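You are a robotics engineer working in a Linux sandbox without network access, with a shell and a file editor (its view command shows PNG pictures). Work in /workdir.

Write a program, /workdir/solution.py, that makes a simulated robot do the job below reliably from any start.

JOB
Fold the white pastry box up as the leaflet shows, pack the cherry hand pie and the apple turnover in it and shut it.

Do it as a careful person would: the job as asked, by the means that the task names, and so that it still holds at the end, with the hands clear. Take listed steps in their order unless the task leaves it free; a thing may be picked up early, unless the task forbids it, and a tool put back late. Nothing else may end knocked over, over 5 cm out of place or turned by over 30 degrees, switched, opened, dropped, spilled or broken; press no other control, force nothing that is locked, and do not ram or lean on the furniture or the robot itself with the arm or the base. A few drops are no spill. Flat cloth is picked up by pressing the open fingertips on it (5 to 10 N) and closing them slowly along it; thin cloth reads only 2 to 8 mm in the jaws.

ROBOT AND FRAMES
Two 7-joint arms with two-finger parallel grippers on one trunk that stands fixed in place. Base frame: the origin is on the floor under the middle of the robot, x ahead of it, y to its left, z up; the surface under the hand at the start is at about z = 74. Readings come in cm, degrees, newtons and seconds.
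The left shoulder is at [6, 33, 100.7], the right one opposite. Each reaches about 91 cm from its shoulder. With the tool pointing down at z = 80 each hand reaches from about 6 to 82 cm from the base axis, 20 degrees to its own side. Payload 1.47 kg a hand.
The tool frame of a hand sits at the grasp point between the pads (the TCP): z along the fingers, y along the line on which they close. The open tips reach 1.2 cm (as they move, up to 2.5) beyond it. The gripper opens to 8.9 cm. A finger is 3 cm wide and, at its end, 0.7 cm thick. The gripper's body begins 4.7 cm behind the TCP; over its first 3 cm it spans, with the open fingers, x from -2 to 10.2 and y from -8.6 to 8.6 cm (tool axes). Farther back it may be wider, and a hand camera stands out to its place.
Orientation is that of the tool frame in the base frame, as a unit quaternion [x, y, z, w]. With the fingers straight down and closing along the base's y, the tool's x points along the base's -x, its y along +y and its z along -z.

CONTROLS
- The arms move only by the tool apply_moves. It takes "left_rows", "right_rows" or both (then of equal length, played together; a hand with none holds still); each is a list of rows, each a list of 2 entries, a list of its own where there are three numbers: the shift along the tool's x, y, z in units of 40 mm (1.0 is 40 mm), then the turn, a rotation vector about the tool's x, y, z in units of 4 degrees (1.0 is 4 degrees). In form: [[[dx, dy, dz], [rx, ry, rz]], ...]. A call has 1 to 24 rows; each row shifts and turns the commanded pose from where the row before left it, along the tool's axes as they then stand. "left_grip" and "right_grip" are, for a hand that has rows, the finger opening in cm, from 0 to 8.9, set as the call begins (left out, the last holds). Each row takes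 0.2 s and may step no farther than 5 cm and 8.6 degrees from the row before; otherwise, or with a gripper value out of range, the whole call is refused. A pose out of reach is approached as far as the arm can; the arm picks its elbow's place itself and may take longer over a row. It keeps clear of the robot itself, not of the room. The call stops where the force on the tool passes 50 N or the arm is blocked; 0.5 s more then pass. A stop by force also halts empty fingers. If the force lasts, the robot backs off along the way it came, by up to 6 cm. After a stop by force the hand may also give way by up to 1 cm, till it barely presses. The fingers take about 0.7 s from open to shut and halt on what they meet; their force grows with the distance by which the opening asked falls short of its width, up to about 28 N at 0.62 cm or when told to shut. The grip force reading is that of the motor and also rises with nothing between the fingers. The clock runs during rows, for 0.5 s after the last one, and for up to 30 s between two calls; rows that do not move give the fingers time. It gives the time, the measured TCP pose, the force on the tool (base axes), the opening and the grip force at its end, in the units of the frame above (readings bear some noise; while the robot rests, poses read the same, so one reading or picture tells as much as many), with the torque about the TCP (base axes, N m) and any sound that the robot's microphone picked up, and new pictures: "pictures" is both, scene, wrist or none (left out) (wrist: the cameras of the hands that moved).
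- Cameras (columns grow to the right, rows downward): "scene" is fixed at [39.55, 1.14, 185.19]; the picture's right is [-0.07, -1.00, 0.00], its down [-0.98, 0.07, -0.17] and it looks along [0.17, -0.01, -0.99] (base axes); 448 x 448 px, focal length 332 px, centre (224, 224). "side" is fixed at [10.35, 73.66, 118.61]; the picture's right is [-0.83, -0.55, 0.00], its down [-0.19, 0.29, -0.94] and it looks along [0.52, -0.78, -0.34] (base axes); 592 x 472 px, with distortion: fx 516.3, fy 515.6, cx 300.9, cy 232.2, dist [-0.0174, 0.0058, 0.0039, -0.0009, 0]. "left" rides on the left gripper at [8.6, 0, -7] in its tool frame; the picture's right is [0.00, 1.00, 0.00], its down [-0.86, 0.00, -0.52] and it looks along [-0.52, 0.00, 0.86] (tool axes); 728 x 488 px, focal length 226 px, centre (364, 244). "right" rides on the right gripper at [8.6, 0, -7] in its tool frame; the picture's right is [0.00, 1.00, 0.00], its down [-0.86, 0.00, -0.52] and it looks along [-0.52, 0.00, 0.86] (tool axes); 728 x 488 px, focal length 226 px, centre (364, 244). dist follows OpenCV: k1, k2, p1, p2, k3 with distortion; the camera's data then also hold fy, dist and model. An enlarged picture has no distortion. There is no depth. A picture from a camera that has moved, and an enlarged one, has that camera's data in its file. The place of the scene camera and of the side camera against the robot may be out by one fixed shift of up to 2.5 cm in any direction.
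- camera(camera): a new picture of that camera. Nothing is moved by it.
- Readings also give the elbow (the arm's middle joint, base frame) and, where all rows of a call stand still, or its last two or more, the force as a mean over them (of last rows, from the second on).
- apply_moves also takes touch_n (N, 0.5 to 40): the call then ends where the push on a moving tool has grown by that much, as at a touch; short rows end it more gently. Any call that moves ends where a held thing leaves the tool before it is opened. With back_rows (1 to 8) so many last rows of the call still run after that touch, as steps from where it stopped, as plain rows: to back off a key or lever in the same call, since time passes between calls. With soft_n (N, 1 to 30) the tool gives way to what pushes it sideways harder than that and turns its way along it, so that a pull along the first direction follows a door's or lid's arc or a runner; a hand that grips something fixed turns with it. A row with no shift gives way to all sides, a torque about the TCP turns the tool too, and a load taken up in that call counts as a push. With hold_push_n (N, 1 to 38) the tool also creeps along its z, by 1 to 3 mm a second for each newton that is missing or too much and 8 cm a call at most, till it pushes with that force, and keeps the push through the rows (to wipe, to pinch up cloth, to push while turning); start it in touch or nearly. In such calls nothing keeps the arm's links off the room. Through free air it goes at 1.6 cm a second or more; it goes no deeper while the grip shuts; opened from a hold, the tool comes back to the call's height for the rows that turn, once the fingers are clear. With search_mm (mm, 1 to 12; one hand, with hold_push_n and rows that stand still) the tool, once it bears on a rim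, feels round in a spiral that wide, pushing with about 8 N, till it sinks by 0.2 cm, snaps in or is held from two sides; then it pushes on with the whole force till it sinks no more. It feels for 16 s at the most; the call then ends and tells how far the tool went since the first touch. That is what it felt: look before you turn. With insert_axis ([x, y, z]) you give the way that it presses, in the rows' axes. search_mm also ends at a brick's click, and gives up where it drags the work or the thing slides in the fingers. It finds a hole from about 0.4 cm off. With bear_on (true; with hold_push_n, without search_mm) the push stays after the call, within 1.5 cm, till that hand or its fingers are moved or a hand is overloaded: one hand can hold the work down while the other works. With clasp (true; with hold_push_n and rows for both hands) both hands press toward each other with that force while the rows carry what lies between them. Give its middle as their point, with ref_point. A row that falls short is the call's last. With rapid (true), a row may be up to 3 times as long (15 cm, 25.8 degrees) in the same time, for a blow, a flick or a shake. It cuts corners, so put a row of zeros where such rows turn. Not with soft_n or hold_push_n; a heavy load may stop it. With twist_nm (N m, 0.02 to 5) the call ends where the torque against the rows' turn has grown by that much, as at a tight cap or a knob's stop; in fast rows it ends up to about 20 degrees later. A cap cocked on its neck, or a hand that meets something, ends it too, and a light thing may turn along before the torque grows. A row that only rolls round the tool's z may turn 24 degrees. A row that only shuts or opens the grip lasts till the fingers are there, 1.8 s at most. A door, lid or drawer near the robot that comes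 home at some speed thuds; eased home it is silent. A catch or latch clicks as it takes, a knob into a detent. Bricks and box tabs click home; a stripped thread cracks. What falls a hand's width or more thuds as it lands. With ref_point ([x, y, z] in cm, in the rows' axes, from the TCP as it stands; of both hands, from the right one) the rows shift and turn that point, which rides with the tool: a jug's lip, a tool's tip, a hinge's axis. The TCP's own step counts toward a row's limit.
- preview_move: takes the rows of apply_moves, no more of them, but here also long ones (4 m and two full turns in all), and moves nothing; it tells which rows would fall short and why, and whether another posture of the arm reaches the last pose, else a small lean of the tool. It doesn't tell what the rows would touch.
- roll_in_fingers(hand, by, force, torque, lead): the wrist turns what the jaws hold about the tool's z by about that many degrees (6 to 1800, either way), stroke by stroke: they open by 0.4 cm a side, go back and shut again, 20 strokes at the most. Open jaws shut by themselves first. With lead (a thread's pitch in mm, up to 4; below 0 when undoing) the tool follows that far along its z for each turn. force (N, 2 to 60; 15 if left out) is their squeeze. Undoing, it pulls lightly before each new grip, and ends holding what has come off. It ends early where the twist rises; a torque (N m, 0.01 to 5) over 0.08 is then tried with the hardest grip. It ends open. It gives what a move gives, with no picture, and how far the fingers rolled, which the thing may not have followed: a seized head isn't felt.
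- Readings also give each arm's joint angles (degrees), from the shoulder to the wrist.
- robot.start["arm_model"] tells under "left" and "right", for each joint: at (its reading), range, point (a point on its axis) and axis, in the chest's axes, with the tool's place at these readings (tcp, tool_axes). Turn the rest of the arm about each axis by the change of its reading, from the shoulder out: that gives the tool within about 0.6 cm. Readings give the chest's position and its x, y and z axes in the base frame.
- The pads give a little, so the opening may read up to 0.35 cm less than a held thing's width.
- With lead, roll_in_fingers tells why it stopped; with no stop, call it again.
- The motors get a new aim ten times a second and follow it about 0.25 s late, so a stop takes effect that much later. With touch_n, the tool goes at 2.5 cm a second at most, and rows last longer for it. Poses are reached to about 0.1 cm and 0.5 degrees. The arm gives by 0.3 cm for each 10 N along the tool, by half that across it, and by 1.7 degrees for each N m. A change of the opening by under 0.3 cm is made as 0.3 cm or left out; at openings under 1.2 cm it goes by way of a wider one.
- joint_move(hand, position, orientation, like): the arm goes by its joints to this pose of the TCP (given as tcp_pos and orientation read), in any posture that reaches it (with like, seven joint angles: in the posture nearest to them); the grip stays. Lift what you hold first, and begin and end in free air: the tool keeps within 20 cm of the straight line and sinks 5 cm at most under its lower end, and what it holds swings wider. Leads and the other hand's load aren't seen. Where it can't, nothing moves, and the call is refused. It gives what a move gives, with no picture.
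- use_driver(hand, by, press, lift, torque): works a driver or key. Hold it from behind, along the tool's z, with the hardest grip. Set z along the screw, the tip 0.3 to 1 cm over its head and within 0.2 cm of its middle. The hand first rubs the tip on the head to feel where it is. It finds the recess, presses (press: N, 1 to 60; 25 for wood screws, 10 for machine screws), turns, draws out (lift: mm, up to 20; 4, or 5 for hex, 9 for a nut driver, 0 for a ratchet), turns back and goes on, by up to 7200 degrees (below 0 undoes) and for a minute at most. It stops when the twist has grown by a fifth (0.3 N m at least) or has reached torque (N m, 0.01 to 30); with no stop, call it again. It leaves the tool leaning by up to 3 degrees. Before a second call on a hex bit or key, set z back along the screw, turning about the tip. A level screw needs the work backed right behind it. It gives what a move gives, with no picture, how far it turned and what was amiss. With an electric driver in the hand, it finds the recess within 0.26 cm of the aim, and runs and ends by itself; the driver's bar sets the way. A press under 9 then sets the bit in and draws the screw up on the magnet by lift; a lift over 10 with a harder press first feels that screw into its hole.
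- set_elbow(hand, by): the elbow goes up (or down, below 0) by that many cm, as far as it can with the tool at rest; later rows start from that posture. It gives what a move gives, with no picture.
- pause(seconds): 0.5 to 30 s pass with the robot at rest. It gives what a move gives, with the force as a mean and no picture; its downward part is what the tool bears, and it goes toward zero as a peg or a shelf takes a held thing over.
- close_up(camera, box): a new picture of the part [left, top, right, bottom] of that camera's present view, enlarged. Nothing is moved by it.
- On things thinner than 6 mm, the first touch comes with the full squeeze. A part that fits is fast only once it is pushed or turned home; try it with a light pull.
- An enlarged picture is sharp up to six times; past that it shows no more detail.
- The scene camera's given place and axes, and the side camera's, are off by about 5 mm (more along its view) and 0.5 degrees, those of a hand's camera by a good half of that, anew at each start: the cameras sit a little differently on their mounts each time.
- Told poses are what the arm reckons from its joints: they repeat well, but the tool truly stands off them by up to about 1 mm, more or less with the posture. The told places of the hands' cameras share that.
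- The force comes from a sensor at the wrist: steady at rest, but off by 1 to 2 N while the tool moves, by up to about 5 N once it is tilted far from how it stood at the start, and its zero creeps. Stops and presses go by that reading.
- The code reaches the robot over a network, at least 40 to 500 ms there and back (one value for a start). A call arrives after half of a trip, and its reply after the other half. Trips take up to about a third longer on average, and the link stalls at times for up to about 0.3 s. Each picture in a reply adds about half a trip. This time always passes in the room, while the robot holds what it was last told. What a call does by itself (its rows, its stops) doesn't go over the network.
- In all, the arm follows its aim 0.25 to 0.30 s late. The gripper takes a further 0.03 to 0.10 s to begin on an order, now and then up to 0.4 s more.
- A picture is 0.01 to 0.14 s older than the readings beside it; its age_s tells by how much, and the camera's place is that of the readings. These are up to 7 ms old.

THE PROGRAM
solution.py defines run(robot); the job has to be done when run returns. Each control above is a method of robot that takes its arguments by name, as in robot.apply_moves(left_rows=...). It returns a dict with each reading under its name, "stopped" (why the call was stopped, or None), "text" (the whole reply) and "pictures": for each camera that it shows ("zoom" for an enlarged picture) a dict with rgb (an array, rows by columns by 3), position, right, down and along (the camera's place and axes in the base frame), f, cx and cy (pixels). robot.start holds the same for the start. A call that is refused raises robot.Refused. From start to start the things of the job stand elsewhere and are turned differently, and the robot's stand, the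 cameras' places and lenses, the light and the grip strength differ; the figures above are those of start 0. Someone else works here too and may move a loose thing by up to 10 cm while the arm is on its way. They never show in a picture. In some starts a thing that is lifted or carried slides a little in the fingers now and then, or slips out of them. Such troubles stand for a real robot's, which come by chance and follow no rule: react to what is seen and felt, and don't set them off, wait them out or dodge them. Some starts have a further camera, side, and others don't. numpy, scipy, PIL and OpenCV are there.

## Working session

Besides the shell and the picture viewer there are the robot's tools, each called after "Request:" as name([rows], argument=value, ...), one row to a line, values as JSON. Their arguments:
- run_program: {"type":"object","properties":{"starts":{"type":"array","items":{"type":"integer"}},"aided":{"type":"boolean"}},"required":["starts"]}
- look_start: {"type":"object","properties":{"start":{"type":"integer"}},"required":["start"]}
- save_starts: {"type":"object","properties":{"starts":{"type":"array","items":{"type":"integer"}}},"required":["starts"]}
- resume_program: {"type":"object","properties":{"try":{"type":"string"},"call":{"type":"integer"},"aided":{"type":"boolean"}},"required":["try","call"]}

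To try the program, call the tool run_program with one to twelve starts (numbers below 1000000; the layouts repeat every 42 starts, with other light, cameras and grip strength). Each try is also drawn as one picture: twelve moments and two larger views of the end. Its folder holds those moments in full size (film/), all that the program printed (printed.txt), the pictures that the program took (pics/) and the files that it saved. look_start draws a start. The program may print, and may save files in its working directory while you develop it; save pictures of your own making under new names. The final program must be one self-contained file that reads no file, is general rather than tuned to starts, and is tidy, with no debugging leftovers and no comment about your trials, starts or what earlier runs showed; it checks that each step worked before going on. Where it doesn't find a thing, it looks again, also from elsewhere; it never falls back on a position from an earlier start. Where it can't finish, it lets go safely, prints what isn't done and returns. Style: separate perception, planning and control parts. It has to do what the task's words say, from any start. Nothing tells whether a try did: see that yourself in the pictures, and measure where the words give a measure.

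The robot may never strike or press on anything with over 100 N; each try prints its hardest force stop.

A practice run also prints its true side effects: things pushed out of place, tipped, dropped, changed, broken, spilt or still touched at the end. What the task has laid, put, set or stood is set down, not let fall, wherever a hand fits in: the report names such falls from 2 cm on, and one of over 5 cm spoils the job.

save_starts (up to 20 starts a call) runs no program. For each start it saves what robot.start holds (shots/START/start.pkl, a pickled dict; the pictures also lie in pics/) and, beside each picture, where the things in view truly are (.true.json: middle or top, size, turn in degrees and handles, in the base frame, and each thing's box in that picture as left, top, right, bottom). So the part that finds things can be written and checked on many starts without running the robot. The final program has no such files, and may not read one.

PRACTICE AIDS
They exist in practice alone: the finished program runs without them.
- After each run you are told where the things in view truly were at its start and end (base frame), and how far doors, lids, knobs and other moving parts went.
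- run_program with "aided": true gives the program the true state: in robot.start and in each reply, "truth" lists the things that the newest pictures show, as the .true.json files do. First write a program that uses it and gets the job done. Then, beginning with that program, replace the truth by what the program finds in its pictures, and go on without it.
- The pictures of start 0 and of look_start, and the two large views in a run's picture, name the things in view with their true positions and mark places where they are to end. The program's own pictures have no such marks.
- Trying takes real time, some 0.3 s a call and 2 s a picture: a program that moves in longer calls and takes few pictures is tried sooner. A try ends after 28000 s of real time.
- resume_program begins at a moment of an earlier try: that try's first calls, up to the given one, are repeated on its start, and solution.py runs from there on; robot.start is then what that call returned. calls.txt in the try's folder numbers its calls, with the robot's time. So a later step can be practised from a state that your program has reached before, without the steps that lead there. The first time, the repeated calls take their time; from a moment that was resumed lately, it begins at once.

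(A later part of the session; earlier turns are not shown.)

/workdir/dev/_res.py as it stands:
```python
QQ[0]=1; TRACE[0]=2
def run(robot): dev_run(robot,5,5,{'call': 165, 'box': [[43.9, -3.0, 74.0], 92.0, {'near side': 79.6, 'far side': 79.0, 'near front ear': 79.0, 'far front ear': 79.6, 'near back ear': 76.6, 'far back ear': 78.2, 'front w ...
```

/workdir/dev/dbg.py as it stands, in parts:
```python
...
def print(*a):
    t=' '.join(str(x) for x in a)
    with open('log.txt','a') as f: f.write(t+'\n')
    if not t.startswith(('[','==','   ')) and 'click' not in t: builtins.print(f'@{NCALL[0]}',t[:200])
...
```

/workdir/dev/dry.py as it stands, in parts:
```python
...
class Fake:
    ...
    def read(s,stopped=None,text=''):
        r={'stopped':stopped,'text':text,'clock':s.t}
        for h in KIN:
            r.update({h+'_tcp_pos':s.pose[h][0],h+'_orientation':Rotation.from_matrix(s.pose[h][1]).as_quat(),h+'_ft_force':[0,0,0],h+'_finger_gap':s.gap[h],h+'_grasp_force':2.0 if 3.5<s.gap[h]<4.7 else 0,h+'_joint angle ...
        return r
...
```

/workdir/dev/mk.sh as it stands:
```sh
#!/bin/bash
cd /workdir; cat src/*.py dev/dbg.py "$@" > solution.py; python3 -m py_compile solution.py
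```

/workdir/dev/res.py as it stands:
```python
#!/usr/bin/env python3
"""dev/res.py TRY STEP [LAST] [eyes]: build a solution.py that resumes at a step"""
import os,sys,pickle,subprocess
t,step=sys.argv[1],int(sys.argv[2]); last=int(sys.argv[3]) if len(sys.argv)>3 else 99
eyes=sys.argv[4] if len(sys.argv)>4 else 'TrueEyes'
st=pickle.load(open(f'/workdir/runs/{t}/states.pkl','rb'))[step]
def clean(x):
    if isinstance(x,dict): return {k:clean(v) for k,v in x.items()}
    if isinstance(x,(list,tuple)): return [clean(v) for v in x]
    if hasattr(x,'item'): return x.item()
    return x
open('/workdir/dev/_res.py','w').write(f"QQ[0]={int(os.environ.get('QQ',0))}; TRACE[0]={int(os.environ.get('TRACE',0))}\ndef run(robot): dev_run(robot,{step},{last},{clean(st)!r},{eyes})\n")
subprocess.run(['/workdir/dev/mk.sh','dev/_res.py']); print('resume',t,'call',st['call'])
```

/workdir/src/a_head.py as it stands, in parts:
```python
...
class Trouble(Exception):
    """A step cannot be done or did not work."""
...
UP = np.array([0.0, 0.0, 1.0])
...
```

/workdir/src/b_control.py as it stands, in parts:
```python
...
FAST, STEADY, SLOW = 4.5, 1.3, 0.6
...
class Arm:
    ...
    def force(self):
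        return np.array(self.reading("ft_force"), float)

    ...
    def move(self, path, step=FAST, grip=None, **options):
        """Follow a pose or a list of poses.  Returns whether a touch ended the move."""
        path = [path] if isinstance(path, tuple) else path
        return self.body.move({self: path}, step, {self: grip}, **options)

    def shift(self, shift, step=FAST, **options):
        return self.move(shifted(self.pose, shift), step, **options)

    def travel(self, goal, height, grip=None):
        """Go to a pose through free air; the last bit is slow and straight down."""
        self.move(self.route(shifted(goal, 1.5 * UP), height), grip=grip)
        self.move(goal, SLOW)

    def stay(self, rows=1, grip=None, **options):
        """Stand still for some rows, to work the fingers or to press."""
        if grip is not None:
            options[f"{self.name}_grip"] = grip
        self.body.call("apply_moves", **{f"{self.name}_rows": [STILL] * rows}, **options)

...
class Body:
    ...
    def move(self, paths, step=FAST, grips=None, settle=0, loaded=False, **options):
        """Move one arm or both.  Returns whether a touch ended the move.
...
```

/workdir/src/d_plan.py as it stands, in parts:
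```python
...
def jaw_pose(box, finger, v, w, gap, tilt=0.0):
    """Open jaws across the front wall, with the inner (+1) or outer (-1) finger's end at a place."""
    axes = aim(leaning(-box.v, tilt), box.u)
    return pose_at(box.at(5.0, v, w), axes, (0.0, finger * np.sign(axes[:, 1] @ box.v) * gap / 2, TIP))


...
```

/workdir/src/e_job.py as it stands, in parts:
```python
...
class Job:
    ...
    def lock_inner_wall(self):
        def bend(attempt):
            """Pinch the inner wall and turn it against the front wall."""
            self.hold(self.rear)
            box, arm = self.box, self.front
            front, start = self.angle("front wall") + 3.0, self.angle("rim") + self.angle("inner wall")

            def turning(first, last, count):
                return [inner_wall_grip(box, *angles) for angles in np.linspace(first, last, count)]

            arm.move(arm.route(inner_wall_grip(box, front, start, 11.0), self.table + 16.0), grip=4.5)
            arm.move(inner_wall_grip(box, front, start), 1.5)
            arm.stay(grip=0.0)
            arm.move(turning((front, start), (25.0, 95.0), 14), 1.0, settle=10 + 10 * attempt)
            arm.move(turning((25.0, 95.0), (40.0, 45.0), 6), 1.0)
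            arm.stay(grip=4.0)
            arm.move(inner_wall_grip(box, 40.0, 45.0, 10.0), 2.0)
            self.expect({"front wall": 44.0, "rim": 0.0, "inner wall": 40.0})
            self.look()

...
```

```bash
cd /workdir; sed -n 298,335p src/e_job.py; cat runs/042_start10/log.txt | cut -c1-260 | head -70
```

```text
            self.front.travel(upright_pose(self.box, side, 2.5), self.table + 14.0)
            self.front.move(upright_pose(self.box, side, -0.25), SLOW, settle=8)
            self.front.move(upright_pose(self.box, side, 1.5), STEADY)

        def roll(_):
            """Roll the inner wall over the ears with one hand and press its tabs home with the other."""
            self.hold(self.rear)
            for side in (NEAR, FAR):
                square(side)
            self.look()
            box, arm, clicks = self.box, self.front, self.body.clicks
            arm.travel(jaw_pose(box, 1, -17.0, 7.2, 5.0, 25.0), self.table + 16.0, grip=5.0)
            over = ((-9.0, 7.6, 25.0), (-6.6, 7.0, 25.0), (-5.8, 6.0, 25.0), (-5.5, 5.0, 22.0),
                    (-5.2, 4.0, 15.0), (-5.0, 3.0, 10.0), (-5.0, 2.3, 5.0))
            if arm.move([jaw_pose(box, 1, v, w, 5.0, tilt) for v, w, tilt in over], SLOW, touch_n=16.0):
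                raise Trouble("the inner wall catches on the ears")
            for gap, v, w in ((4.0, -9.7, 2.0), (3.0, -9.5, 1.8), (2.0, -9.4, 1.6), (1.3, -9.3, 1.5), (0.75, -9.15, 1.5)):
                arm.move(jaw_pose(box, -1, v, w, gap), 0.5, grip=gap, settle=2)
            self.holder = None
            pusher = rim_press_pose(box)
            self.rear.move(self.rear.route(shifted(pusher, box.along(-3.0, 10.0, 5.0)), self.table + 14.0)
                           + [shifted(pusher, 2.0 * UP), pusher])
            self.rear.shift(-1.8 * UP, 0.15, touch_n=3.0)
            for _ in range(12):
                if self.body.clicks >= clicks + 2 or self.rear.force[2] > 32.0:
                    break
                self.rear.shift(-0.3 * UP, 0.15, settle=1)
            self.rear.move([shifted(pusher, UP), shifted(pusher, box.along(-3.0, 10.0, 5.0))], 2.0)
            arm.stay(2, grip=3.0)
            arm.shift(8.0 * UP)
            if self.body.clicks > clicks:
                self.expect({"front wall": 90.0, "rim": 90.0, "inner wall": 90.0, SIDE[NEAR]: 90.0, SIDE[FAR]: 90.0,
                             EAR[NEAR, FRONT]: 90.0, EAR[FAR, FRONT]: 90.0})
            else:
                self.expect({"front wall": 52.0, "rim": 28.0, "inner wall": 76.0})
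            self.look()

        self.repeat(bend, lambda: self.angle("rim") + self.angle("inner wall") > 28.0, "the inner wall stays straight")
== 5 locking the inner wall @165
   166 F tip [  0.1 -19.3  10.3] f [-0.  -0.9 -0.5] gap 4.45/0.1 n=7 q [ 86 -53 -94 142 -13  42   2] | (43.9,-3.0,92) NS=80 FS=79 NFE=79 FFE=80 NBE=77 FBE=78 FW=40 
   167 F tip [  0.  -15.5   6.4] f [ 0.2 -1.3 -0.3] gap 4.45/0.1 n=4 q [  96  -53 -101  145  -15   32    3] | (43.9,-3.0,92)  
   168 F tip [  0.1 -15.5   6.4] f [ 0.  -1.9  0.8] gap 0.21/16.3 n=1 q [  96  -53 -101  144  -14   32    3] | (43.9,-3.0,92)  
   169 F tip [  0.  -12.7   5.9] f [ 0.9 -2.8  2.8] gap 0.21/16.9 n=24 q [ 162  -25 -123  123  -44   67   63] | (43.9,-3.0,92) FW=28 WT=15 IW=72 
  !! 169 right hand out of reach, : row 14 (row 14: the arm would meet the other arm; short by 0.6 cm and 6.0 degrees)
   170 F tip [  0.  -12.7   5.9] f [ 0.9 -2.9  2.7] gap 0.21/16.5 n=6 q [ 162  -25 -123  123  -44   67   63] | (43.9,-3.0,92)  
  !! 170 right hand out of reach, : row 1 (row 1: the arm would meet the other arm; short by 0.7 cm and 6.0 degrees)
Trying again, as the right hand did not get where it was sent.
   171 F tip [  0.  -12.6   5.8] f [-0.  -1.2  0.6] gap 3.00/0.2 n=3 q [ 162  -25 -123  123  -44   67   63] | (43.9,-3.0,92) FW=41 WT=6 IW=49 
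   172 F tip [ -2.3 -13.5  21.8] f [-0.1 -0.6  0.3] gap 3.00/0.1 n=9 q [ 144   12 -111  120  -10   77   33] | (43.9,-3.0,92) WT=3 IW=37 
   173 R tip [0.  3.7 0.4] f [ 2.2 -0.7 11. ] gap 3.36/1.5 n=3 q [ -8  50  56 104 140 -34 -26] | (43.8,-3.0,92)  
   174 R tip [-6.   9.2 15.8] f [ 0.5  0.4 -0.4] gap 3.00/0.0 n=10 q [-37  34  86 115 155 -48 -30] | (43.8,-3.0,92)  
   175 R tip [-1.5 20.  22.5] f [ 0.5  0.5 -0.8] gap 0.00/16.6 n=15 q [ -32   46   93  101  135  -85 -111] F tip [ -1.6 -14.   22.5] f [-0.3 -0.7  0.1] gap 0.00/16.2 n=15 q [ 151   21 -134  127   16   68    8] | (43.8,-3.0,92)  
[177] 356s (43.8,-3.0,92) NS=80 FS=79 NFE=79 FFE=80 NBE=77 FBE=78 FW=40 WT=3 IW=37
   178 R tip [-0.1  3.9  2.6] f [ 0.1  0.8 -0.6] gap 0.00/16.5 n=18 q [ -9  48  57 103 145 -37 -28] | (43.8,-3.0,92)  
   179 R tip [0.  4.  1.1] f [ 0.   0.8 -0.5] gap 0.00/16.8 n=3 q [ -8  49  56 103 144 -35 -28] | (43.8,-3.0,92)  
   180 R tip [0.2 3.7 0.8] f [-2.2  6.6 17.3] gap 0.00/13.7 n=4 q [ -7  49  55 102 143 -35 -27] | (43.9,-3.1,92)  
   181 R tip [0.1 3.7 0.8] f [-0.5  1.8 20.8] gap 0.00/14.1 n=3 q [ -7  49  55 103 143 -35 -27] | (43.9,-3.1,92)  
   182 F tip [ -1.6 -14.   22.6] f [-0.  -0.8  0. ] gap 0.00/16.3 n=1 q [ 151   21 -134  127   16   68    7] | (43.9,-3.1,92)  
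[183] 368s (43.9,-3.1,92) 
   184 F tip [-13.3  -3.9   4.6] f [-0.2 -0.9  0.2] gap 0.00/16.2 n=8 q [147  24 -98 150  39  41  15] | (43.9,-3.1,92)  
   185 F tip [-13.2  -4.    3.1] f [-0.3 -0.9  0. ] gap 0.00/16.3 n=3 q [140  22 -91 150  39  38  15] | (43.9,-3.1,92)  
   186 F tip [-10.6  -4.1   2.9] f [-4.4 -1.8  2. ] gap 0.00/14.3 n=13 q [130  22 -83 146  38  37  13] | (43.9,-3.1,92) NS=91 NFE=89 
   187 F tip [-11.9  -4.    3. ] f [-0.1 -1.   0.2] gap 0.00/16.3 n=2 q [136  22 -87 148  38  37  15] | (43.9,-3.1,92)  
   188 F tip [13.2 -4.   4.5] f [-0.  -0.7 -0.3] gap 0.00/16.2 n=10 q [ 69  44 -51  99  40  57   0] | (43.9,-3.1,92)  
   189 F tip [13.2 -4.   3. ] f [ 0.1 -0.9  0.1] gap 0.00/15.7 n=3 q [ 69  46 -51 100  43  55  -1] | (43.9,-3.1,92)  
   190 F tip [10.6 -4.1  3. ] f [ 4.  -0.5 -0.2] gap 0.00/14.6 n=13 q [ 73  42 -52 106  42  53   0] | (43.8,-3.1,92) FS=91 FFE=89 
   191 F tip [12.  -3.9  3. ] f [-0.1 -0.9  0. ] gap 0.00/16.4 n=2 q [ 70  44 -51 102  42  55   0] | (43.8,-3.1,92)  
   192 F tip [ -1.5 -14.   22.6] f [-0.  -0.7  0. ] gap 0.00/16.1 n=9 q [ 138   27 -123  126   24   71    1] | (43.8,-3.1,92)  
[193] 389s (43.8,-3.1,92) NS=90 FS=90 NFE=87 FFE=87
   194 F tip [  5.  -19.2   7.7] f [-0.  -1.  -0.2] gap 5.00/0.1 n=6 q [ 134  -12 -129  134   25   41  -18] | (43.8,-3.1,92)  
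   195 F tip [  5.  -19.3   6.1] f [-0.  -0.7 -0.3] gap 5.00/0.0 n=3 q [ 134  -15 -130  134   23   38  -17] | (43.8,-3.1,92)  
   196 F tip [ 5.1 -7.8  4.1] f [-0.5 -1.5  1.9] gap 5.00/0.7 n=24 q [ 154  -21 -133  132   13   27    4] | (43.8,-3.1,92) NFE=90 FFE=90 FW=90 WT=15 IW=88 
   197 F tip [ 5.1 -7.6  2. ] f [-1.8 -0.6  1.3] gap 5.00/0.0 n=5 q [ 169  -23 -144  127  -17   34   36] | (43.8,-3.1,92) IW=121 
   198 F tip [ 5.  -7.6  2. ] f [0.4 0.1 0.9] gap 4.05/0.6 n=3 q [ 171  -24 -143  124  -24   38   43] | (43.8,-3.1,92) IW=128 
   199 F tip [ 5.  -8.   1.7] f [-1.   0.8  0.4] gap 3.08/1.1 n=3 q [ 169  -25 -142  124  -25   38   43] | (43.8,-3.1,92) IW=138 
   200 F tip [ 5.  -8.2  1.7] f [ 0.4  1.7 -0.1] gap 2.03/1.1 n=3 q [ 167  -26 -140  124  -27   38   44] | (43.9,-3.2,92) WT=23 stopped in row 3 (right hand): the held thing left the tool;
   201 F tip [ 5.  -8.3  1.6] f [0.1 2.7 0. ] gap 2.03/2.2 n=3 q [ 166  -26 -138  124  -28   39   45] | (43.9,-3.2,92)  
   202 F tip [ 5.  -8.5  1.5] f [-0.   1.8 -0.7] gap 1.37/2.1 n=3 q [ 164  -27 -137  125  -30   39   46] | (43.8,-3.2,91) WT=37 IW=131 stopped in row 3 (right hand): the held thing left the tool;
   203 F tip [ 5.  -8.6  1.5] f [-0.3  2.5 -0.4] gap 1.31/1.4 n=3 q [ 162  -28 -135  125  -32   39   47] | (43.8,-3.2,91)  
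   204 F tip [ 4.9 -8.8  1.5] f [-0.   2.3  0. ] gap 0.87/4.0 n=3 q [ 161  -28 -134  124  -32   40   46] | (43.8,-3.2,91) WT=48 IW=128 
   205 R tip [-6.   2.  10.9] f [ 0.2  1.  -0.9] gap 0.00/16.0 n=24 q [ -18   41   88  127  108  -46 -113] | (43.8,-3.4,92) WT=50 
   206 R tip [-5.2 -8.5  5.9] f [0.  0.2 0.3] gap 0.00/16.7 n=11 q [  12   53   70  111   92  -53 -147] | (43.7,-3.4,92)  
   207 R tip [-5.1 -8.5  5.9] f [0.1 0.5 0.9] gap 0.00/16.4 n=12 q [  12   52   70  111   92  -53 -147] | (43.8,-3.4,92)  stopped in row 4 (left hand): the force on the tool changed 
   208 R tip [-5.1 -8.6  5.8] f [0.  1.3 5. ] gap 0.00/16.2 n=3 q [  12   52   70  111   91  -53 -147] | (43.8,-3.4,92)  
   209 R tip [-5.1 -8.6  5.8] f [0.  0.9 8.4] gap 0.00/16.1 n=3 q [  12   52   70  111   91  -53 -146] | (43.8,-3.4,92)  
   210 R tip [-5.1 -8.6  5.7] f [-1.   2.6 13.7] gap 0.00/16.3 n=3 q [  12   52   69  112   90  -53 -146] | (43.8,-3.4,92)  
   211 R tip [-5.1 -8.6  5.7] f [-1.7  3.9 17. ] gap 0.00/16.6 n=3 q [  12   52   69  112   90  -52 -145] | (43.8,-3.4,93) WT=67 IW=112 
   212 R tip [-5.1 -8.6  5.6] f [-2.3  5.4 20.8] gap 0.00/15.8 n=3 q [  12   52   69  112   90  -52 -145] | (43.7,-3.4,93) WT=74 IW=104 
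   213 R tip [-5.1 -8.6  5.6] f [-2.7  5.9 25.7] gap 0.00/16.8 n=3 q [  12   52   69  112   89  -52 -144] | (43.7,-3.4,93)  
   214 R tip [-5.1 -8.7  5.6] f [-3.3  7.1 30.6] gap 0.00/16.1 n=3 q [  12   52   69  113   89  -52 -144] | (43.7,-3.4,93)  
   215 R tip [-5.1 -8.8  5.6] f [-3.4  7.6 35.4] gap 0.00/16.3 n=3 q [  12   52   69  113   88  -52 -143] | (43.7,-3.4,93)  
   216 R tip [-5.4 -7.1  6.5] f [-0.1  0.3 -0.3] gap 0.00/16.1 n=8 q [  10   50   70  113   94  -53 -148] | (43.7,-3.3,92) WT=67 IW=112 stopped in row 3 (right hand): the held thing left the tool;
   217 R tip [-8.   1.3 12. ] f [ 0.   0.5 -0.6] gap 0.00/16.4 n=7 q [ -16   37   91  133  101  -49 -147] | (43.8,-3.3,92)  
   218 F tip [ 5.  -8.9  1.5] f [-0.1 -0.6  0.4] gap 3.04/0.6 n=2 q [ 161  -28 -134  124  -32   40   46] | (43.8,-4.2,92) WT=52 IW=100 
   219 F tip [ 5.  -8.9  9.4] f [-0.1 -1.1 -0.3] gap 3.00/0.2 n=2 q [ 149  -20 -120  123  -23   49   40] | (43.9,-4.3,93) FW=52 WT=38 IW=76 
   220 R tip [-1.6 20.1 22.6] f [ 0.5  0.4 -0.4] gap 0.00/15.8 n=14 q [ -32   39   88  100  140  -81 -116] F tip [ -1.6 -14.   22.6] f [-0.1 -0.7 -0.2] gap 0.00/15.1 n=14 q [ 143   25 -127  127   21   70    3] | (43.9,-4.3,93)  
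[222] 445s (43.9,-4.3,93) WT=38
   223 R tip [-0.1  3.9  2.6] f [ 0.1  0.8 -0.4] gap 0.00/16.4 n=18 q [ -5  47  54 101 148 -36 -29] | (43.9,-4.3,93)  
   224 R tip [0. 4. 1.] f [ 0.2  0.6 -0.5] gap 0.00/16.4 n=3 q [ -4  48  52 101 147 -34 -28] | (43.9,-4.3,93)  
   225 R tip [0.1 3.7 0.8] f [-2.2  6.  17.2] gap 0.00/14.1 n=4 q [ -3  48  52 100 146 -35 -28] | (44.0,-4.4,93)  
   226 R tip [0.1 3.7 0.8] f [-0.6  2.6 18.4] gap 0.00/14.0 n=3 q [ -3  48  52 101 146 -34 -28] | (44.0,-4.4,93)  
   227 F tip [ -1.6 -14.   22.6] f [-0.1 -0.7  0.2] gap 0.00/15.0 n=1 q [ 142   25 -128  128   21   70    1] | (44.0,-4.4,93)  
[228] 456s (44.0,-4.4,93) 
   229 F tip [-13.4  -4.    4.6] f [-0.4 -1.   0.2] gap 0.00/15.6 n=8 q [ 148   25 -101  151   40   42   12] | (44.0,-4.5,93)  
   230 F tip [-13.1  -4.    3. ] f [-0.2 -0.6  0.2] gap 0.00/15.9 n=3 q [143  23 -94 152  40  37  12] | (44.0,-4.5,93)  
   231 F tip [-10.6  -4.    2.9] f [-4.4 -1.7  1.9] gap 0.00/14.4 n=13 q [131  21 -86 148  37  37  10] | (44.0,-4.5,93)  
   232 F tip [-12.1  -4.    3. ] f [-0.2 -0.6  0.4] gap 0.00/15.4 n=2 q [138  22 -91 150  38  36  11] | (44.0,-4.5,93)  
   233 F tip [13.2 -3.9  4.6] f [-0.4 -0.3  0.1] gap 0.00/14.8 n=10 q [ 69  44 -52 100  41  57  -2] | (44.1,-4.5,93)  
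```

```bash
cd /workdir; python3 - <<'E'
import re
s=open('src/e_job.py').read()
s=s.replace("""            arm.move(turning((front, start), (25.0, 95.0), 14), 1.0, settle=10 + 10 * attempt)
            arm.move(turning((25.0, 95.0), (40.0, 45.0), 6), 1.0)""","""            arm.move(turning((front, start), (23.0, 89.0), 14), 1.0, settle=10 + 10 * attempt)
            arm.move(turning((23.0, 89.0), (40.0, 45.0), 6), 1.0)""")
s=s.replace("""            arm.travel(jaw_pose(box, 1, -17.0, 7.2, 5.0, 25.0), self.table + 16.0, grip=5.0)
            over = ((-9.0, 7.6, 25.0), (-6.6, 7.0, 25.0), (-5.8, 6.0, 25.0), (-5.5, 5.0, 22.0),
                    (-5.2, 4.0, 15.0), (-5.0, 3.0, 10.0), (-5.0, 2.3, 5.0))
            if arm.move([jaw_pose(box, 1, v, w, 5.0, tilt) for v, w, tilt in over], SLOW, touch_n=16.0):
                raise Trouble("the inner wall catches on the ears")
            for gap, v, w in ((4.0, -9.7, 2.0), (3.0, -9.5, 1.8), (2.0, -9.4, 1.6), (1.3, -9.3, 1.5), (0.75, -9.15, 1.5)):
""","""            arm.travel(jaw_pose(box, 1, -17.0, 7.2, 4.4, 28.0), self.table + 16.0, grip=4.4)
            over = ((-10.0, 7.6, 30.0), (-7.5, 7.0, 35.0), (-5.7, 6.7, 33.0), (-5.3, 5.0, 22.0),
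                    (-5.1, 4.0, 15.0), (-5.0, 3.0, 10.0), (-5.0, 2.3, 5.0))
            if arm.move([jaw_pose(box, 1, v, w, 4.4, tilt) for v, w, tilt in over], SLOW, touch_n=16.0):
                raise Trouble("the inner wall catches on the ears")
            for gap, v, w in ((3.2, -9.4, 1.8), (2.2, -9.4, 1.6), (1.3, -9.3, 1.5), (0.75, -9.15, 1.5)):
""")
s=s.replace("""                self.rear.shift(-0.3 * UP, 0.15, settle=1)
""","""                self.rear.shift(-0.3 * UP, 0.15, settle=1)
            if self.body.clicks < clicks + 2:
                arm.stay(3, grip=0.0)
""")
open('src/e_job.py','w').write(s)
E
QQ=0 TRACE=2 dev/res.py 041_start10 5 5
```

```text
resume 041_start10 call 165
```

Request:
resume_program(try="041_start10", call=165, aided=true)

```text
start 10: the program ran to its end; ended at 518 s after 89 calls; force stops 0; side effects: none; picture: runs/043_start10/film.png
truly, at the start (base frame, cm): white pastry box middle [50.2, 2.2, 74.1], turned 34.0 degrees; cherry hand pie middle [60.7, 31.5, 75.0], turned 36.0 degrees; white pastry box inside top [50.2, 2.3, 74.2], turned 34.0 degrees; apple turnover middle [77.6, -24.8, 75.0], turned -15.0 degrees; white pastry box lid middle [37.5, 21.3, 74.1], turned to -0.0 degrees (shut 90.0, open 0.0); white pastry box right lid wing middle [46.3, 27.7, 74.1], turned to 0.0 degrees (shut 90.0, open 0.0); white pastry box back wall middle [43.8, 11.9, 74.1], turned to -0.0 degrees (shut 90.0, open 0.0); white pastry box lid flap middle [31.5, 30.4, 74.1], turned to 0.0 degrees (shut 90.0, open 0.0); white pastry box right back ear middle [53.6, 18.4, 74.1], turned to 0.0 degrees (shut 90.0, open 0.0); white pastry box left lid wing middle [28.2, 15.6, 74.1], turned to 0.0 degrees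 (shut 90.0, open 0.0); white pastry box left back ear middle [34.0, 5.3, 74.1], turned to 0.0 degrees (shut 90.0, open 0.0); white pastry box right side middle [60.1, 8.7, 74.1], turned to -0.0 degrees (shut 90.0, open 0.0); white pastry box left side middle [40.4, -4.4, 74.1], turned to 0.0 degrees (shut 90.0, open 0.0)
truly, at the end (base frame, cm): white pastry box middle [44.4, -5.1, 74.1], turned 3.0 degrees; cherry hand pie middle [60.4, 38.0, 75.0], turned 90.0 degrees; white pastry box inside top [44.4, -5.0, 74.2], turned 3.0 degrees; apple turnover middle [77.6, -24.8, 75.0], turned -15.0 degrees; white pastry box wall top middle [44.8, -13.9, 79.5], turned to 89.1 degrees (shut 90.0, open 0.0); white pastry box front wall middle [44.9, -14.1, 76.8], turned to 89.5 degrees (shut 90.0, open 0.0); white pastry box inner wall middle [44.8, -13.6, 76.8], turned to 90.2 degrees (shut 90.0, open 0.0); white pastry box left front ear middle [38.7, -14.2, 76.8], turned to 89.6 degrees (shut 90.0, open 0.0); white pastry box right front ear middle [51.0, -13.5, 76.8], turned to 89.6 degrees (shut 90.0, open 0.0); white pastry box lid middle [43.2, 17.8, 74.2], turned to -1.9 degrees (shut 90.0, open 0.0); white pastry box left back ear middle [37.6, 4.0, 76.8], turned to 76.4 degrees (shut 90.0, open 0.0); white pastry box right back ear middle [50.2, 4.5, 76.8], turned to 77.9 degrees (shut 90.0, open 0.0); white pastry box back wall middle [43.8, 6.5, 74.2], turned to 1.5 degrees (shut 90.0, open 0.0); white pastry box left lid wing middle [32.3, 17.7, 74.2], turned to 0.1 degrees (shut 90.0, open 0.0); white pastry box left side middle [35.3, -5.6, 76.8], turned to 89.5 degrees (shut 90.0, open 0.0); white pastry box right lid wing middle [54.1, 18.8, 74.2], turned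 to 1.2 degrees (shut 90.0, open 0.0)
truly, parts that move: white pastry box lid turns from 90 (shut) to 0 (open) degrees: -0 at the start, -2.3 to -0 on the way, -1.9 at the end; white pastry box right lid wing turns from 90 (shut) to 0 (open) degrees: 0 at the start, 0 to 1.3 on the way, 1.2 at the end; white pastry box back wall turns from 90 (shut) to 0 (open) degrees: -0 at the start, -0 to 1.5 on the way, 1.5 at the end; white pastry box lid flap turns from 90 (shut) to 0 (open) degrees: 0 at the start, 0 to 0.3 on the way, 0.3 at the end; white pastry box right back ear turns from 90 (shut) to 0 (open) degrees: 0 at the start, 0 to 78.2 on the way, 77.9 at the end; white pastry box left lid wing turns from 90 (shut) to 0 (open) degrees: 0 at the start, 0 to 0.1 on the way, 0.1 at the end; white pastry box left back ear turns from 90 (shut) to 0 (open) degrees: 0 at the start, 0 to 76.6 on the way, 76.4 at the end; white pastry box right side turns from 90 (shut) to 0 (open) degrees: -0 at the start, -0 to 91.4 on the way, 90.4 at the end
@254 DONE
```

```bash
cd /workdir; cat runs/043_start10/log.txt | cut -c1-170 | sed -n '4,7p;19,100p' | grep -v "n=3 | (4.*)  $" | head -75
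```

```text
   168 F tip [  0.  -15.5   6.3] f [ 0.2 -0.9 -0.4] gap 0.21/16.4 n=1 | (43.9,-3.0,92) FW=43 
   169 F tip [  0.  -13.1   5.6] f [ 0.3 -1.8  2. ] gap 0.21/16.3 n=24 | (43.9,-3.0,92) FW=25 WT=12 IW=75 
   170 F tip [  0.  -13.6   7.1] f [-1.2 -5.1  3.9] gap 0.21/16.0 n=6 | (43.9,-3.0,92) FW=40 WT=2 IW=43 
   171 F tip [  0.  -13.6   7. ] f [-0.2 -0.7 -0.1] gap 4.01/0.1 n=1 | (43.9,-3.0,92) IW=40 
   183 F tip [ -1.6 -13.9  22.7] f [-0.1 -0.4  0.3] gap 0.00/16.0 n=9 | (43.9,-3.0,92)  
[184] 369s (43.9,-3.0,92) NS=90 FS=90 NFE=87 FFE=87
   185 F tip [  5.  -18.9   7.6] f [ 0.1 -1.   0. ] gap 4.35/0.0 n=6 | (43.9,-3.0,92)  
   187 F tip [ 5.1 -7.3  4.2] f [-0.7 -1.2  1.6] gap 4.41/0.4 n=24 | (43.9,-3.1,92) NFE=90 FFE=90 FW=90 WT=12 IW=93 
   188 F tip [ 5.  -7.2  2.2] f [-1.1 -0.7  1.3] gap 4.35/0.4 n=5 | (43.9,-3.1,92) IW=122 
   189 F tip [ 5.  -7.7  1.7] f [ 0.3 -0.   1.5] gap 3.19/0.4 n=4 | (43.9,-3.1,92) IW=137 
   190 F tip [ 4.9 -8.1  1.5] f [1.  1.5 0.8] gap 2.24/1.1 n=4 | (43.9,-3.1,92) WT=22 stopped in row 4 (right hand): the held thing left the tool;
   192 F tip [ 4.9 -8.5  1.5] f [1.  1.9 0.1] gap 1.37/1.5 n=3 | (43.9,-3.1,92) WT=38 IW=130 stopped in row 3 (right hand): the held thing left the tool;
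   194 F tip [ 4.9 -8.8  1.4] f [-0.4  3.3  0. ] gap 0.87/2.6 n=3 | (43.9,-3.1,92) WT=48 IW=128 
   195 R tip [-6.2  2.1 11. ] f [-0.1  0.3 -0.2] gap 0.00/16.0 n=24 | (44.0,-3.3,92)  
   196 R tip [-5.3 -8.5  6. ] f [ 0.3  0.4 -0.6] gap 0.00/16.4 n=11 | (44.0,-3.3,92)  
   197 R tip [-5.3 -8.5  5.9] f [0.3 1.  0.5] gap 0.00/16.4 n=12 | (44.0,-3.3,92)  stopped in row 4 (left hand): the force on the tool changed 
   201 R tip [-5.3 -8.6  5.7] f [-0.7  3.8 16.4] gap 0.00/16.0 n=3 | (44.0,-3.3,92) WT=59 IW=119 
   202 R tip [-5.3 -8.6  5.6] f [-1.1  5.  20.9] gap 0.00/16.3 n=3 | (43.9,-3.4,92) WT=74 IW=104 
   207 R tip [-7.9  1.5 10.3] f [ 0.   0.2 -0.9] gap 0.00/16.4 n=8 | (44.0,-3.2,92) IW=108 
   208 F tip [ 5.1 -8.9  1.5] f [-0.3 -0.5  0.3] gap 2.96/0.3 n=2 | (44.0,-4.2,92) WT=53 IW=100 
   209 F tip [ 5.2 -8.9  9.6] f [-0.5 -0.6  0. ] gap 2.96/0.1 n=2 | (44.3,-4.7,93) FW=52 WT=39 IW=75 
   210 R tip [-1.7 20.1 22.6] f [-0.5  0.  -0.5] gap 0.00/16.1 n=14 F tip [ -1.6 -14.   22.6] f [-0.1 -0.5  0.3] gap 0.00/15.9 n=14 | (44.3,-4.7,93)  
[212] 432s (44.3,-4.7,93) WT=39
   213 R tip [0.1 4.  2.5] f [-0.1  0.4 -0.8] gap 0.00/15.8 n=18 | (44.3,-4.7,93)  
   215 R tip [0.1 3.6 0.7] f [-2.3  6.6 17.5] gap 0.00/14.5 n=4 | (44.4,-4.9,93)  
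   217 F tip [ -1.6 -14.   22.5] f [-0.2 -0.8  0.1] gap 0.00/16.6 n=1 | (44.4,-4.9,93)  
[218] 442s (44.4,-4.9,93) 
   219 F tip [-13.3  -4.1   4.5] f [-0.2 -1.1  0.1] gap 0.00/15.9 n=8 | (44.4,-4.9,93)  
   221 F tip [-10.6  -4.1   3. ] f [-3.8 -1.3  1.9] gap 0.00/13.6 n=13 | (44.4,-4.9,93)  
   222 F tip [-12.   -3.9   3. ] f [-0.  -0.7  0.1] gap 0.00/16.5 n=2 | (44.4,-4.9,93)  
   223 F tip [13.1 -4.   4.5] f [ 0.1 -0.5 -0.1] gap 0.00/16.5 n=10 | (44.4,-5.0,93)  
   225 F tip [10.6 -4.1  3.1] f [ 3.  -0.6  0. ] gap 0.00/14.2 n=13 | (44.4,-5.0,93)  
   226 F tip [12.  -4.   2.9] f [-0.2 -0.7  0.2] gap 0.00/16.0 n=2 | (44.4,-5.0,93)  
   227 F tip [ -1.6 -13.9  22.7] f [ 0.5 -0.6  0.2] gap 0.00/16.6 n=9 | (44.4,-5.0,93)  
[228] 464s (44.4,-5.0,93) 
   229 F tip [  5.  -18.9   7.6] f [ 0.2 -0.8 -0.3] gap 4.41/0.1 n=6 | (44.4,-5.0,93)  
   231 F tip [ 5.  -7.3  4.3] f [-0.3 -2.1  0.3] gap 4.45/0.5 n=24 | (44.4,-5.0,93) FW=83 
   232 F tip [ 5.  -7.2  2.2] f [-0.5  0.1  0.3] gap 4.45/0.5 n=5 | (44.4,-5.0,93) IW=92 
   233 F tip [ 5.  -7.8  1.8] f [ 0.1 -0.3  0.1] gap 3.25/0.1 n=4 | (44.4,-5.0,93) FW=88 WT=49 IW=101 
   234 F tip [ 5.  -8.3  1.6] f [-0.2  0.  -0.1] gap 2.17/0.5 n=3 | (44.4,-5.0,93) WT=54 IW=109 
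   235 F tip [ 5.  -8.6  1.5] f [-0.4  0.3  0.2] gap 1.27/0.0 n=3 | (44.4,-5.0,93) WT=57 IW=117 
   236 F tip [ 5.1 -8.8  1.4] f [-0.7  0.2 -0.1] gap 0.80/0.2 n=3 | (44.4,-5.0,93) WT=60 IW=120 
   237 R tip [-6.1  2.1 10.8] f [ 0.2  0.5 -0.5] gap 0.00/15.7 n=24 | (44.4,-5.2,93)  
   238 R tip [-5.1 -8.4  5.9] f [ 0.2  0.6 -0.6] gap 0.00/16.5 n=11 | (44.4,-5.2,93)  
   239 R tip [-5.1 -8.4  5.8] f [0.2 0.7 0.8] gap 0.00/16.7 n=12 | (44.4,-5.2,93)  stopped in row 4 (left hand): the force on the tool changed 
   241 R tip [-5.1 -8.5  5.7] f [-0.3  1.8  7.9] gap 0.00/16.6 n=3 | (44.4,-5.2,93) WT=66 IW=111 
   242 R tip [-5.1 -8.5  5.6] f [-0.9  3.1 12.3] gap 0.00/16.9 n=3 | (44.4,-5.2,93) WT=74 IW=103 
   248 F tip [ 5.1 -8.9  1.4] f [ 0.7 -5.1  0.1] gap 0.68/15.1 n=3 | (44.4,-5.2,93) WT=90 IW=91 
  !! 248 heard: click, click
   249 R tip [-7.8  1.4 10.2] f [ 0.   0.4 -0.4] gap 0.00/16.4 n=8 | (44.4,-5.1,93)  
   250 F tip [ 5.1 -8.8  1.4] f [-0.1 -0.7  0. ] gap 2.96/0.2 n=2 | (44.4,-5.1,93)  
   251 F tip [ 5.1 -8.8  9.4] f [-0.1 -0.7  0.3] gap 2.96/0.0 n=2 | (44.4,-5.1,93)  
   252 R tip [-1.6 20.  22.6] f [ 0.   0.2 -0.5] gap 0.00/16.3 n=14 F tip [ -1.5 -13.9  22.6] f [-0.4 -1.   0.1] gap 0.00/16.7 n=14 | (44.4,-5.1,93)  
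[254] 517s (44.4,-5.1,93) 
DONE
```

```bash
cd /workdir; cat runs/043_start10/log.txt | cut -c1-170 | grep -E "^   (19[7-9]|20[0-7]|24[0-8]) "; grep -n "click" runs/041_start*/log.txt runs/040_start4/log.txt | head
```

```text
   197 R tip [-5.3 -8.5  5.9] f [0.3 1.  0.5] gap 0.00/16.4 n=12 | (44.0,-3.3,92)  stopped in row 4 (left hand): the force on the tool changed 
   198 R tip [-5.3 -8.5  5.8] f [0.2 1.8 4.7] gap 0.00/16.3 n=3 | (44.0,-3.3,92)  
   199 R tip [-5.3 -8.5  5.8] f [0.3 1.3 8.5] gap 0.00/16.8 n=3 | (44.0,-3.3,92)  
   200 R tip [-5.3 -8.5  5.7] f [-0.3  2.9 13.7] gap 0.00/15.7 n=3 | (44.0,-3.3,92)  
   201 R tip [-5.3 -8.6  5.7] f [-0.7  3.8 16.4] gap 0.00/16.0 n=3 | (44.0,-3.3,92) WT=59 IW=119 
   202 R tip [-5.3 -8.6  5.6] f [-1.1  5.  20.9] gap 0.00/16.3 n=3 | (43.9,-3.4,92) WT=74 IW=104 
   203 R tip [-5.3 -8.6  5.6] f [-1.8  6.1 25.6] gap 0.00/16.0 n=3 | (43.9,-3.4,92)  
   204 R tip [-5.3 -8.7  5.6] f [-2.6  6.9 30.7] gap 0.00/15.9 n=3 | (43.9,-3.4,92)  
   205 R tip [-5.3 -8.7  5.6] f [-3.   7.7 35.8] gap 0.00/16.4 n=3 | (43.9,-3.4,92)  
   206 F tip [ 5.1 -9.1  1.5] f [ 0.2 -4.9  0.2] gap 0.91/3.1 n=3 | (43.9,-3.4,92)  
   207 R tip [-7.9  1.5 10.3] f [ 0.   0.2 -0.9] gap 0.00/16.4 n=8 | (44.0,-3.2,92) IW=108 
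   240 R tip [-5.1 -8.5  5.8] f [-0.   1.5  4.6] gap 0.00/15.9 n=3 | (44.4,-5.2,93)  
   241 R tip [-5.1 -8.5  5.7] f [-0.3  1.8  7.9] gap 0.00/16.6 n=3 | (44.4,-5.2,93) WT=66 IW=111 
   242 R tip [-5.1 -8.5  5.6] f [-0.9  3.1 12.3] gap 0.00/16.9 n=3 | (44.4,-5.2,93) WT=74 IW=103 
   243 R tip [-5.1 -8.5  5.6] f [-1.6  3.8 16.7] gap 0.00/16.2 n=3 | (44.4,-5.2,93)  
   244 R tip [-5.1 -8.6  5.6] f [-2.   5.2 21.9] gap 0.00/15.8 n=3 | (44.4,-5.2,93)  
   245 R tip [-5.1 -8.6  5.6] f [-2.3  5.6 26.8] gap 0.00/16.4 n=3 | (44.4,-5.2,93)  
   246 R tip [-5.1 -8.7  5.6] f [-2.6  6.3 30.1] gap 0.00/16.0 n=3 | (44.4,-5.2,93)  
   247 R tip [-5.1 -8.8  5.7] f [-2.9  7.  34.8] gap 0.00/16.4 n=3 | (44.4,-5.2,93)  
   248 F tip [ 5.1 -8.9  1.4] f [ 0.7 -5.1  0.1] gap 0.68/15.1 n=3 | (44.4,-5.2,93) WT=90 IW=91 grep: runs/041_start*/log.txt: No such file or directory
grep: runs/040_start4/log.txt: No such file or directory
```

```bash
cd /workdir; python3 - <<'E'
s=open('src/e_job.py').read()
s=s.replace("""                self.rear.shift(-0.3 * UP, 0.15, settle=1)
            if self.body.clicks < clicks + 2:
                arm.stay(3, grip=0.0)
""","""                if self.rear.force[2] > 19.0 and arm.squeeze < 10.0:
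                    arm.stay(grip=0.0)
                    arm.stay(4)
                else:
                    self.rear.shift(-0.3 * UP, 0.15, settle=1)
""").replace("""            for _ in range(12):
                if self.body.clicks""","""            for _ in range(14):
                if self.body.clicks""")
open('src/e_job.py','w').write(s)
E
QQ=1 TRACE=1 dev/res.py 041_start18 6 7; python3 - <<'E'
import pickle
st=pickle.load(open('/workdir/shots/4/start.pkl','rb'))
for h in ('left','right'):
    m=st['arm_model'][h]
    print(h, type(m), m.keys() if isinstance(m,dict) else '')
    for j in (m['joints'] if 'joints' in m else m): print('  ',j)
E
sed -n '/class Kinematics/,/class Arm/p' old/src_v0/b_control.py
```

```text
resume 041_start18 call 191
left <class 'dict'> dict_keys(['at', 'range', 'point', 'axis', 'slides', 'tcp', 'tool_axes'])
   at
   range
   point
   axis
   slides
   tcp
   tool_axes
right <class 'dict'> dict_keys(['at', 'range', 'point', 'axis', 'slides', 'tcp', 'tool_axes'])
   at
   range
   point
   axis
   slides
   tcp
   tool_axes
class Kinematics:
    """The joints of one arm, from the model that the robot gives."""

    def __init__(self, model, chest):
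        self.zero = np.array(model["at"], float)
        self.low, self.high = np.array(model["range"], float).T
        self.points = np.array(model["point"], float) + chest
        self.axes = np.array([unit(axis) for axis in model["axis"]])
        self.tcp = np.array(model["tcp"], float) + chest
        self.tool = Rotation.from_matrix(np.array(model["tool_axes"], float).T).as_matrix()
        self.shoulder = self.points[0]

    def forward(self, angles):
        """The tool pose, and the place and axis of each joint."""
        turns = Rotation.from_rotvec(self.axes * np.radians(angles - self.zero)[:, None]).as_matrix()
        axes, shift, points, directions = np.eye(3), np.zeros(3), [], []
        for point, axis, joint in zip(self.points, self.axes, turns):
            points.append(axes @ point + shift)
            directions.append(axes @ axis)
            shift = shift + axes @ (point - joint @ point)
            axes = axes @ joint
        return axes @ self.tcp + shift, axes @ self.tool, np.array(points), np.array(directions)

    def solve(self, pose):
        """Joint angles for a pose with the elbow straight up, or None if there are none."""
        position, axes = pose
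        wrist = position - 24.7 * axes[:, 2] - self.shoulder
        bearing = np.degrees(np.arctan2(wrist[1], wrist[0]))
        camera = np.degrees(np.arctan2(axes[1, 0], axes[0, 0]))
        sense = np.sign(self.axes[0][2])
        angles = np.array([sense * bearing, 20.0, 0.0, 90.0, 0.0, 70.0, 0.0])
        trials = [np.r_[angles[:6], np.clip(s * wrap(camera - bearing), -170, 170)] for s in (1, -1)]
        angles = min(trials, key=lambda trial: np.linalg.norm(rotvec(self.forward(trial)[1], axes)))
        free = [0, 1, 3, 4, 5, 6]
        for _ in range(40):
            tcp, tool, points, directions = self.forward(angles)
            error = np.r_[(position - tcp) / 30.0, Rotation.from_matrix(axes @ tool.T).as_rotvec()]
            if np.linalg.norm(error) < 2e-3:
                return angles
            jacobian = np.vstack([np.cross(directions, tcp - points).T / 30.0, directions.T])[:, free]
            step = np.linalg.solve(jacobian.T @ jacobian + 1e-3 * np.eye(6), jacobian.T @ error)
            angles[free] += np.degrees(step * min(1.0, 0.5 / np.abs(step).max()))
            angles = np.clip(angles, self.low + 3, self.high - 3)
        return None


class Arm:
```

Request:
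resume_program(try="041_start18", call=191, aided=true)

```text
start 18: the program ran to its end; ended at 563 s after 83 calls; force stops 0; side effects: none; picture: runs/044_start18/film.png
truly, at the start (base frame, cm): white pastry box middle [40.2, 2.7, 74.1], turned 165.0 degrees; cherry hand pie middle [67.1, 34.8, 75.0], turned -65.0 degrees; white pastry box inside top [40.2, 2.6, 74.2], turned 165.0 degrees; apple turnover middle [60.0, -39.1, 75.0], turned -112.0 degrees; white pastry box inner wall middle [44.8, 19.6, 74.1], turned to -0.0 degrees (shut 90.0, open 0.0); white pastry box wall top middle [44.0, 16.8, 74.1], turned to -0.0 degrees (shut 90.0, open 0.0); white pastry box front wall middle [43.3, 13.9, 74.1], turned to -0.0 degrees (shut 90.0, open 0.0); white pastry box left front ear middle [54.6, 10.9, 74.1], turned to -0.0 degrees (shut 90.0, open 0.0); white pastry box right front ear middle [31.9, 17.0, 74.1], turned to -0.0 degrees (shut 90.0, open 0.0); white pastry box left back ear middle [48.6, -11.6, 74.1], turned to 0.0 degrees (shut 90.0, open 0.0); white pastry box left side middle [51.6, -0.4, 74.1], turned to -0.0 degrees (shut 90.0, open 0.0); white pastry box left lid wing middle [44.7, -22.7, 74.1], turned to 0.0 degrees (shut 90.0, open 0.0); white pastry box back wall middle [37.2, -8.6, 74.1], turned to -0.0 degrees (shut 90.0, open 0.0); white pastry box lid middle [34.3, -19.5, 74.1], turned to -0.0 degrees (shut 90.0, open 0.0); white pastry box right side middle [28.8, 5.7, 74.1], turned to -0.0 degrees (shut 90.0, open 0.0); white pastry box lid flap middle [31.4, -30.0, 74.1], turned to 0.0 degrees (shut 90.0, open 0.0)
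truly, at the end (base frame, cm): white pastry box middle [36.0, 37.0, 74.1], turned 180.0 degrees; cherry hand pie middle [67.1, 34.8, 75.0], turned -65.0 degrees; white pastry box inside top [36.0, 36.9, 74.2], turned 180.0 degrees; apple turnover middle [60.0, -39.1, 75.0], turned -112.0 degrees; white pastry box lid flap middle [36.0, 6.4, 84.3], turned to 58.0 degrees (shut 90.0, open 0.0); white pastry box right lid wing middle [27.4, 15.3, 81.2], turned to 94.2 degrees (shut 90.0, open 0.0); white pastry box lid middle [36.0, 14.9, 79.1], turned to -1.8 degrees (shut 90.0, open 0.0); white pastry box wall top middle [36.0, 45.7, 79.5], turned to 87.9 degrees (shut 90.0, open 0.0); white pastry box left lid wing middle [44.5, 15.3, 81.2], turned to 95.9 degrees (shut 90.0, open 0.0); white pastry box front wall middle [36.0, 46.0, 76.8], turned to 89.5 degrees (shut 90.0, open 0.0); white pastry box inner wall middle [36.0, 45.4, 76.9], turned to 91.3 degrees (shut 90.0, open 0.0); white pastry box right front ear middle [29.8, 45.7, 76.8], turned to 89.6 degrees (shut 90.0, open 0.0); white pastry box left front ear middle [42.2, 45.7, 76.8], turned to 89.6 degrees (shut 90.0, open 0.0); white pastry box right back ear middle [29.7, 28.4, 76.8], turned to 93.0 degrees (shut 90.0, open 0.0); white pastry box back wall middle [36.0, 25.5, 75.1], turned to 21.8 degrees (shut 90.0, open 0.0); white pastry box left back ear middle [42.3, 28.4, 76.8], turned to 92.8 degrees (shut 90.0, open 0.0)
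truly, parts that move: white pastry box inner wall turns from 90 (shut) to 0 (open) degrees: -0 at the start, -0 to 135.8 on the way, 91.3 at the end; white pastry box wall top turns from 90 (shut) to 0 (open) degrees: -0 at the start, -0.1 to 90 on the way, 87.9 at the end; white pastry box front wall turns from 90 (shut) to 0 (open) degrees: -0 at the start, -0 to 90.5 on the way, 89.5 at the end; white pastry box left front ear turns from 90 (shut) to 0 (open) degrees: -0 at the start, -74.2 to 147.7 on the way, 89.6 at the end; white pastry box right front ear turns from 90 (shut) to 0 (open) degrees: -0 at the start, -71.6 to 146.6 on the way, 89.6 at the end; white pastry box left back ear turns from 90 (shut) to 0 (open) degrees: 0 at the start, -77.5 to 165.7 on the way, 92.8 at the end; white pastry box left side turns from 90 (shut) to 0 (open) degrees: -0 at the start, -0 to 163.1 on the way, 89.2 at the end; white pastry box left lid wing turns from 90 (shut) to 0 (open) degrees: 0 at the start, 0 to 171.5 on the way, 95.9 at the end
@274 DONE
```

```bash
cd /workdir; d=$(ls -d runs/*_start18 | tail -1); grep -vE "^\[" $d/log.txt | cut -c1-200 | tail -22; python3 - <<'E'
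import pickle
st=pickle.load(open('/workdir/shots/4/start.pkl','rb'))
for h in ('left','right'):
    m=st['arm_model'][h]
    print(h, m['range'], m['at']); print(m['axis']); print(m['point'], m['tcp'])
E
```

```text
   251 R tip [ 0.  29.8 11.1] f [ 0.1 -0.3 -0.2] gap 3.49/0.0 n=2 q [ 75  10 -23 123  10  43  45] 
   252 R tip [-0.1 30.3 16.8] f [ 0.1 -0.2 -0.7] gap 3.49/0.1 n=3 q [ 74   4 -23 120   6  52  48] 
   253 R tip [-1.6 19.9 22.4] f [ 0.3 -0.2 -0.4] gap 0.00/22.1 n=3 q [ 76  21 -19  87   7  74  56] 
   255 R tip [-1.6 29.9 15.6] f [-0.1  0.3 -0.1] gap 0.00/22.6 n=3 q [ 74   7 -20 117   3  56  52] 
   256 F tip [-0.4 17.5  6.1] f [ 0.2 -0.5  0. ] gap 0.00/23.0 n=17 q [ 46 -17 -34 162  21  31  -5] 
   257 F tip [ 0.  19.5  0.9] f [ 0.4 -0.2  0.2] gap 0.00/23.1 n=16 q [ 59  -2 -37 159  50  23 -24] 
   258 F tip [ 0.  19.8  0.2] f [-5.8 -7.9 18.1] gap 0.00/22.2 n=4 q [ 60   1 -36 158  55  23 -28] 
   259 F tip [ 0.  19.7  0.2] f [ 1.8 -0.  14.8] gap 0.00/22.7 n=3 q [ 59   1 -36 158  57  22 -30] 
   260 R tip [-16.2  27.1  -0.6] f [ 0.   0.  -0.3] gap 0.00/22.5 n=7 q [ 91  19 -12 135 -40  29 115] 
   261 R tip [-16.2  26.9  -2. ] f [ 0.   0.3 -0.3] gap 0.00/23.3 n=3 q [ 91  22 -12 134 -41  27 117] 
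   262 R tip [-8.4 27.   2.6] f [-1.9  0.4  0.7] gap 0.00/22.1 n=24 q [ 64  18  -1 126   0  36  63] 
   263 R tip [-7.2 27.   0.8] f [ 1.  -0.3  1.6] gap 0.00/22.2 n=15 q [ 63  21  -1 125   0  34  62] 
   264 R tip [-11.4  27.    2.4] f [-0.1  0.  -0.3] gap 0.00/22.6 n=12 q [ 83  15 -11 134 -33  29 101] 
   265 R tip [16.2 27.1  2.5] f [ 0.2  0.3 -0.7] gap 0.00/22.9 n=13 q [50 44 -9 84  7 53 39] 
   266 R tip [16.2 27.   1. ] f [ 0.2  0.4 -0.5] gap 0.00/22.4 n=3 q [50 44 -8 86  8 50 39] 
   267 R tip [ 7.2 27.   1. ] f [ 0.7 -0.   1.2] gap 0.00/22.3 n=24 q [ 56  34  -8 104   6  43  45] 
   268 R tip [ 7.2 27.   0.6] f [-0.7 -0.3  1.3] gap 0.00/21.5 n=9 q [ 56  34  -8 104   6  42  45] 
   269 R tip [12.  27.1  3. ] f [ 0.1 -0.2 -1.2] gap 0.00/22.4 n=12 q [ 54  37 -10  96   8  48  41] 
   270 R tip [11.9 29.  17.8] f [-0.2  0.  -0.5] gap 0.00/22.7 n=4 q [ 53  24 -11  91   5  66  42] 
   271 F tip [-0.4 16.9  6.3] f [ 0.3 -0.1 -0.2] gap 0.00/22.9 n=10 q [ 44 -18 -32 162  19  31  -3] 
   272 F tip [ -1.3 -13.8  22.5] f [ 0.2 -0.2  0.4] gap 0.00/22.4 n=11 q [ 14 -35 -38 138 -22  73 -12] R tip [-1.6 20.  22.5] f [ 0.1  0.1 -0.7] gap 0.00/22.5 n=11 q [65 20 -6 87  2 73 59] 
DONE
left [[-175.0, 175.0], [-116.0, 118.0], [-175.0, 175.0], [-3.0, 181.0], [-175.0, 175.0], [-95.0, 178.0], [-175.0, 175.0]] [-31.6, -15.95, -17.18, 120.78, -4.79, 74.7, 133.17]
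[[0.0, 0.0, -1.0], [-0.524, 0.8517, 0.0], [0.234, 0.144, -0.9615], [-0.7425, 0.6649, -0.0812], [-0.659, -0.7034, 0.2665], [-0.7299, 0.6836, -0.0007], [0.0014, 0.0025, 1.0]]
[[6.0, 33.0, 0.0], [6.0, 33.0, 0.0], [-0.86, 28.78, 28.17], [2.44, 32.63, 29.55], [25.94, 58.67, 27.86], [25.94, 58.67, 27.86], [31.12, 64.19, 18.14]] [31.1, 64.15, 3.16]
right [[-175.0, 175.0], [-116.0, 118.0], [-175.0, 175.0], [-3.0, 181.0], [-175.0, 175.0], [-95.0, 178.0], [-175.0, 175.0]] [-12.89, 7.95, -23.72, 96.86, 3.3, 75.94, 142.79]
[[0.0, 0.0, 1.0], [0.2231, 0.9748, 0.0], [0.1348, -0.0309, 0.9904], [0.5927, 0.8035, -0.0556], [0.7723, -0.5865, -0.244], [0.6048, 0.7964, 0.0001], [-0.0008, 0.0007, -1.0]]
[[6.0, -33.0, 0.0], [6.0, -33.0, 0.0], [9.95, -33.9, 29.02], [14.12, -37.03, 28.35], [42.34, -57.9, 27.5], [42.34, -57.9, 27.5], [48.39, -62.49, 17.79]] [48.38, -62.48, 2.81]
```

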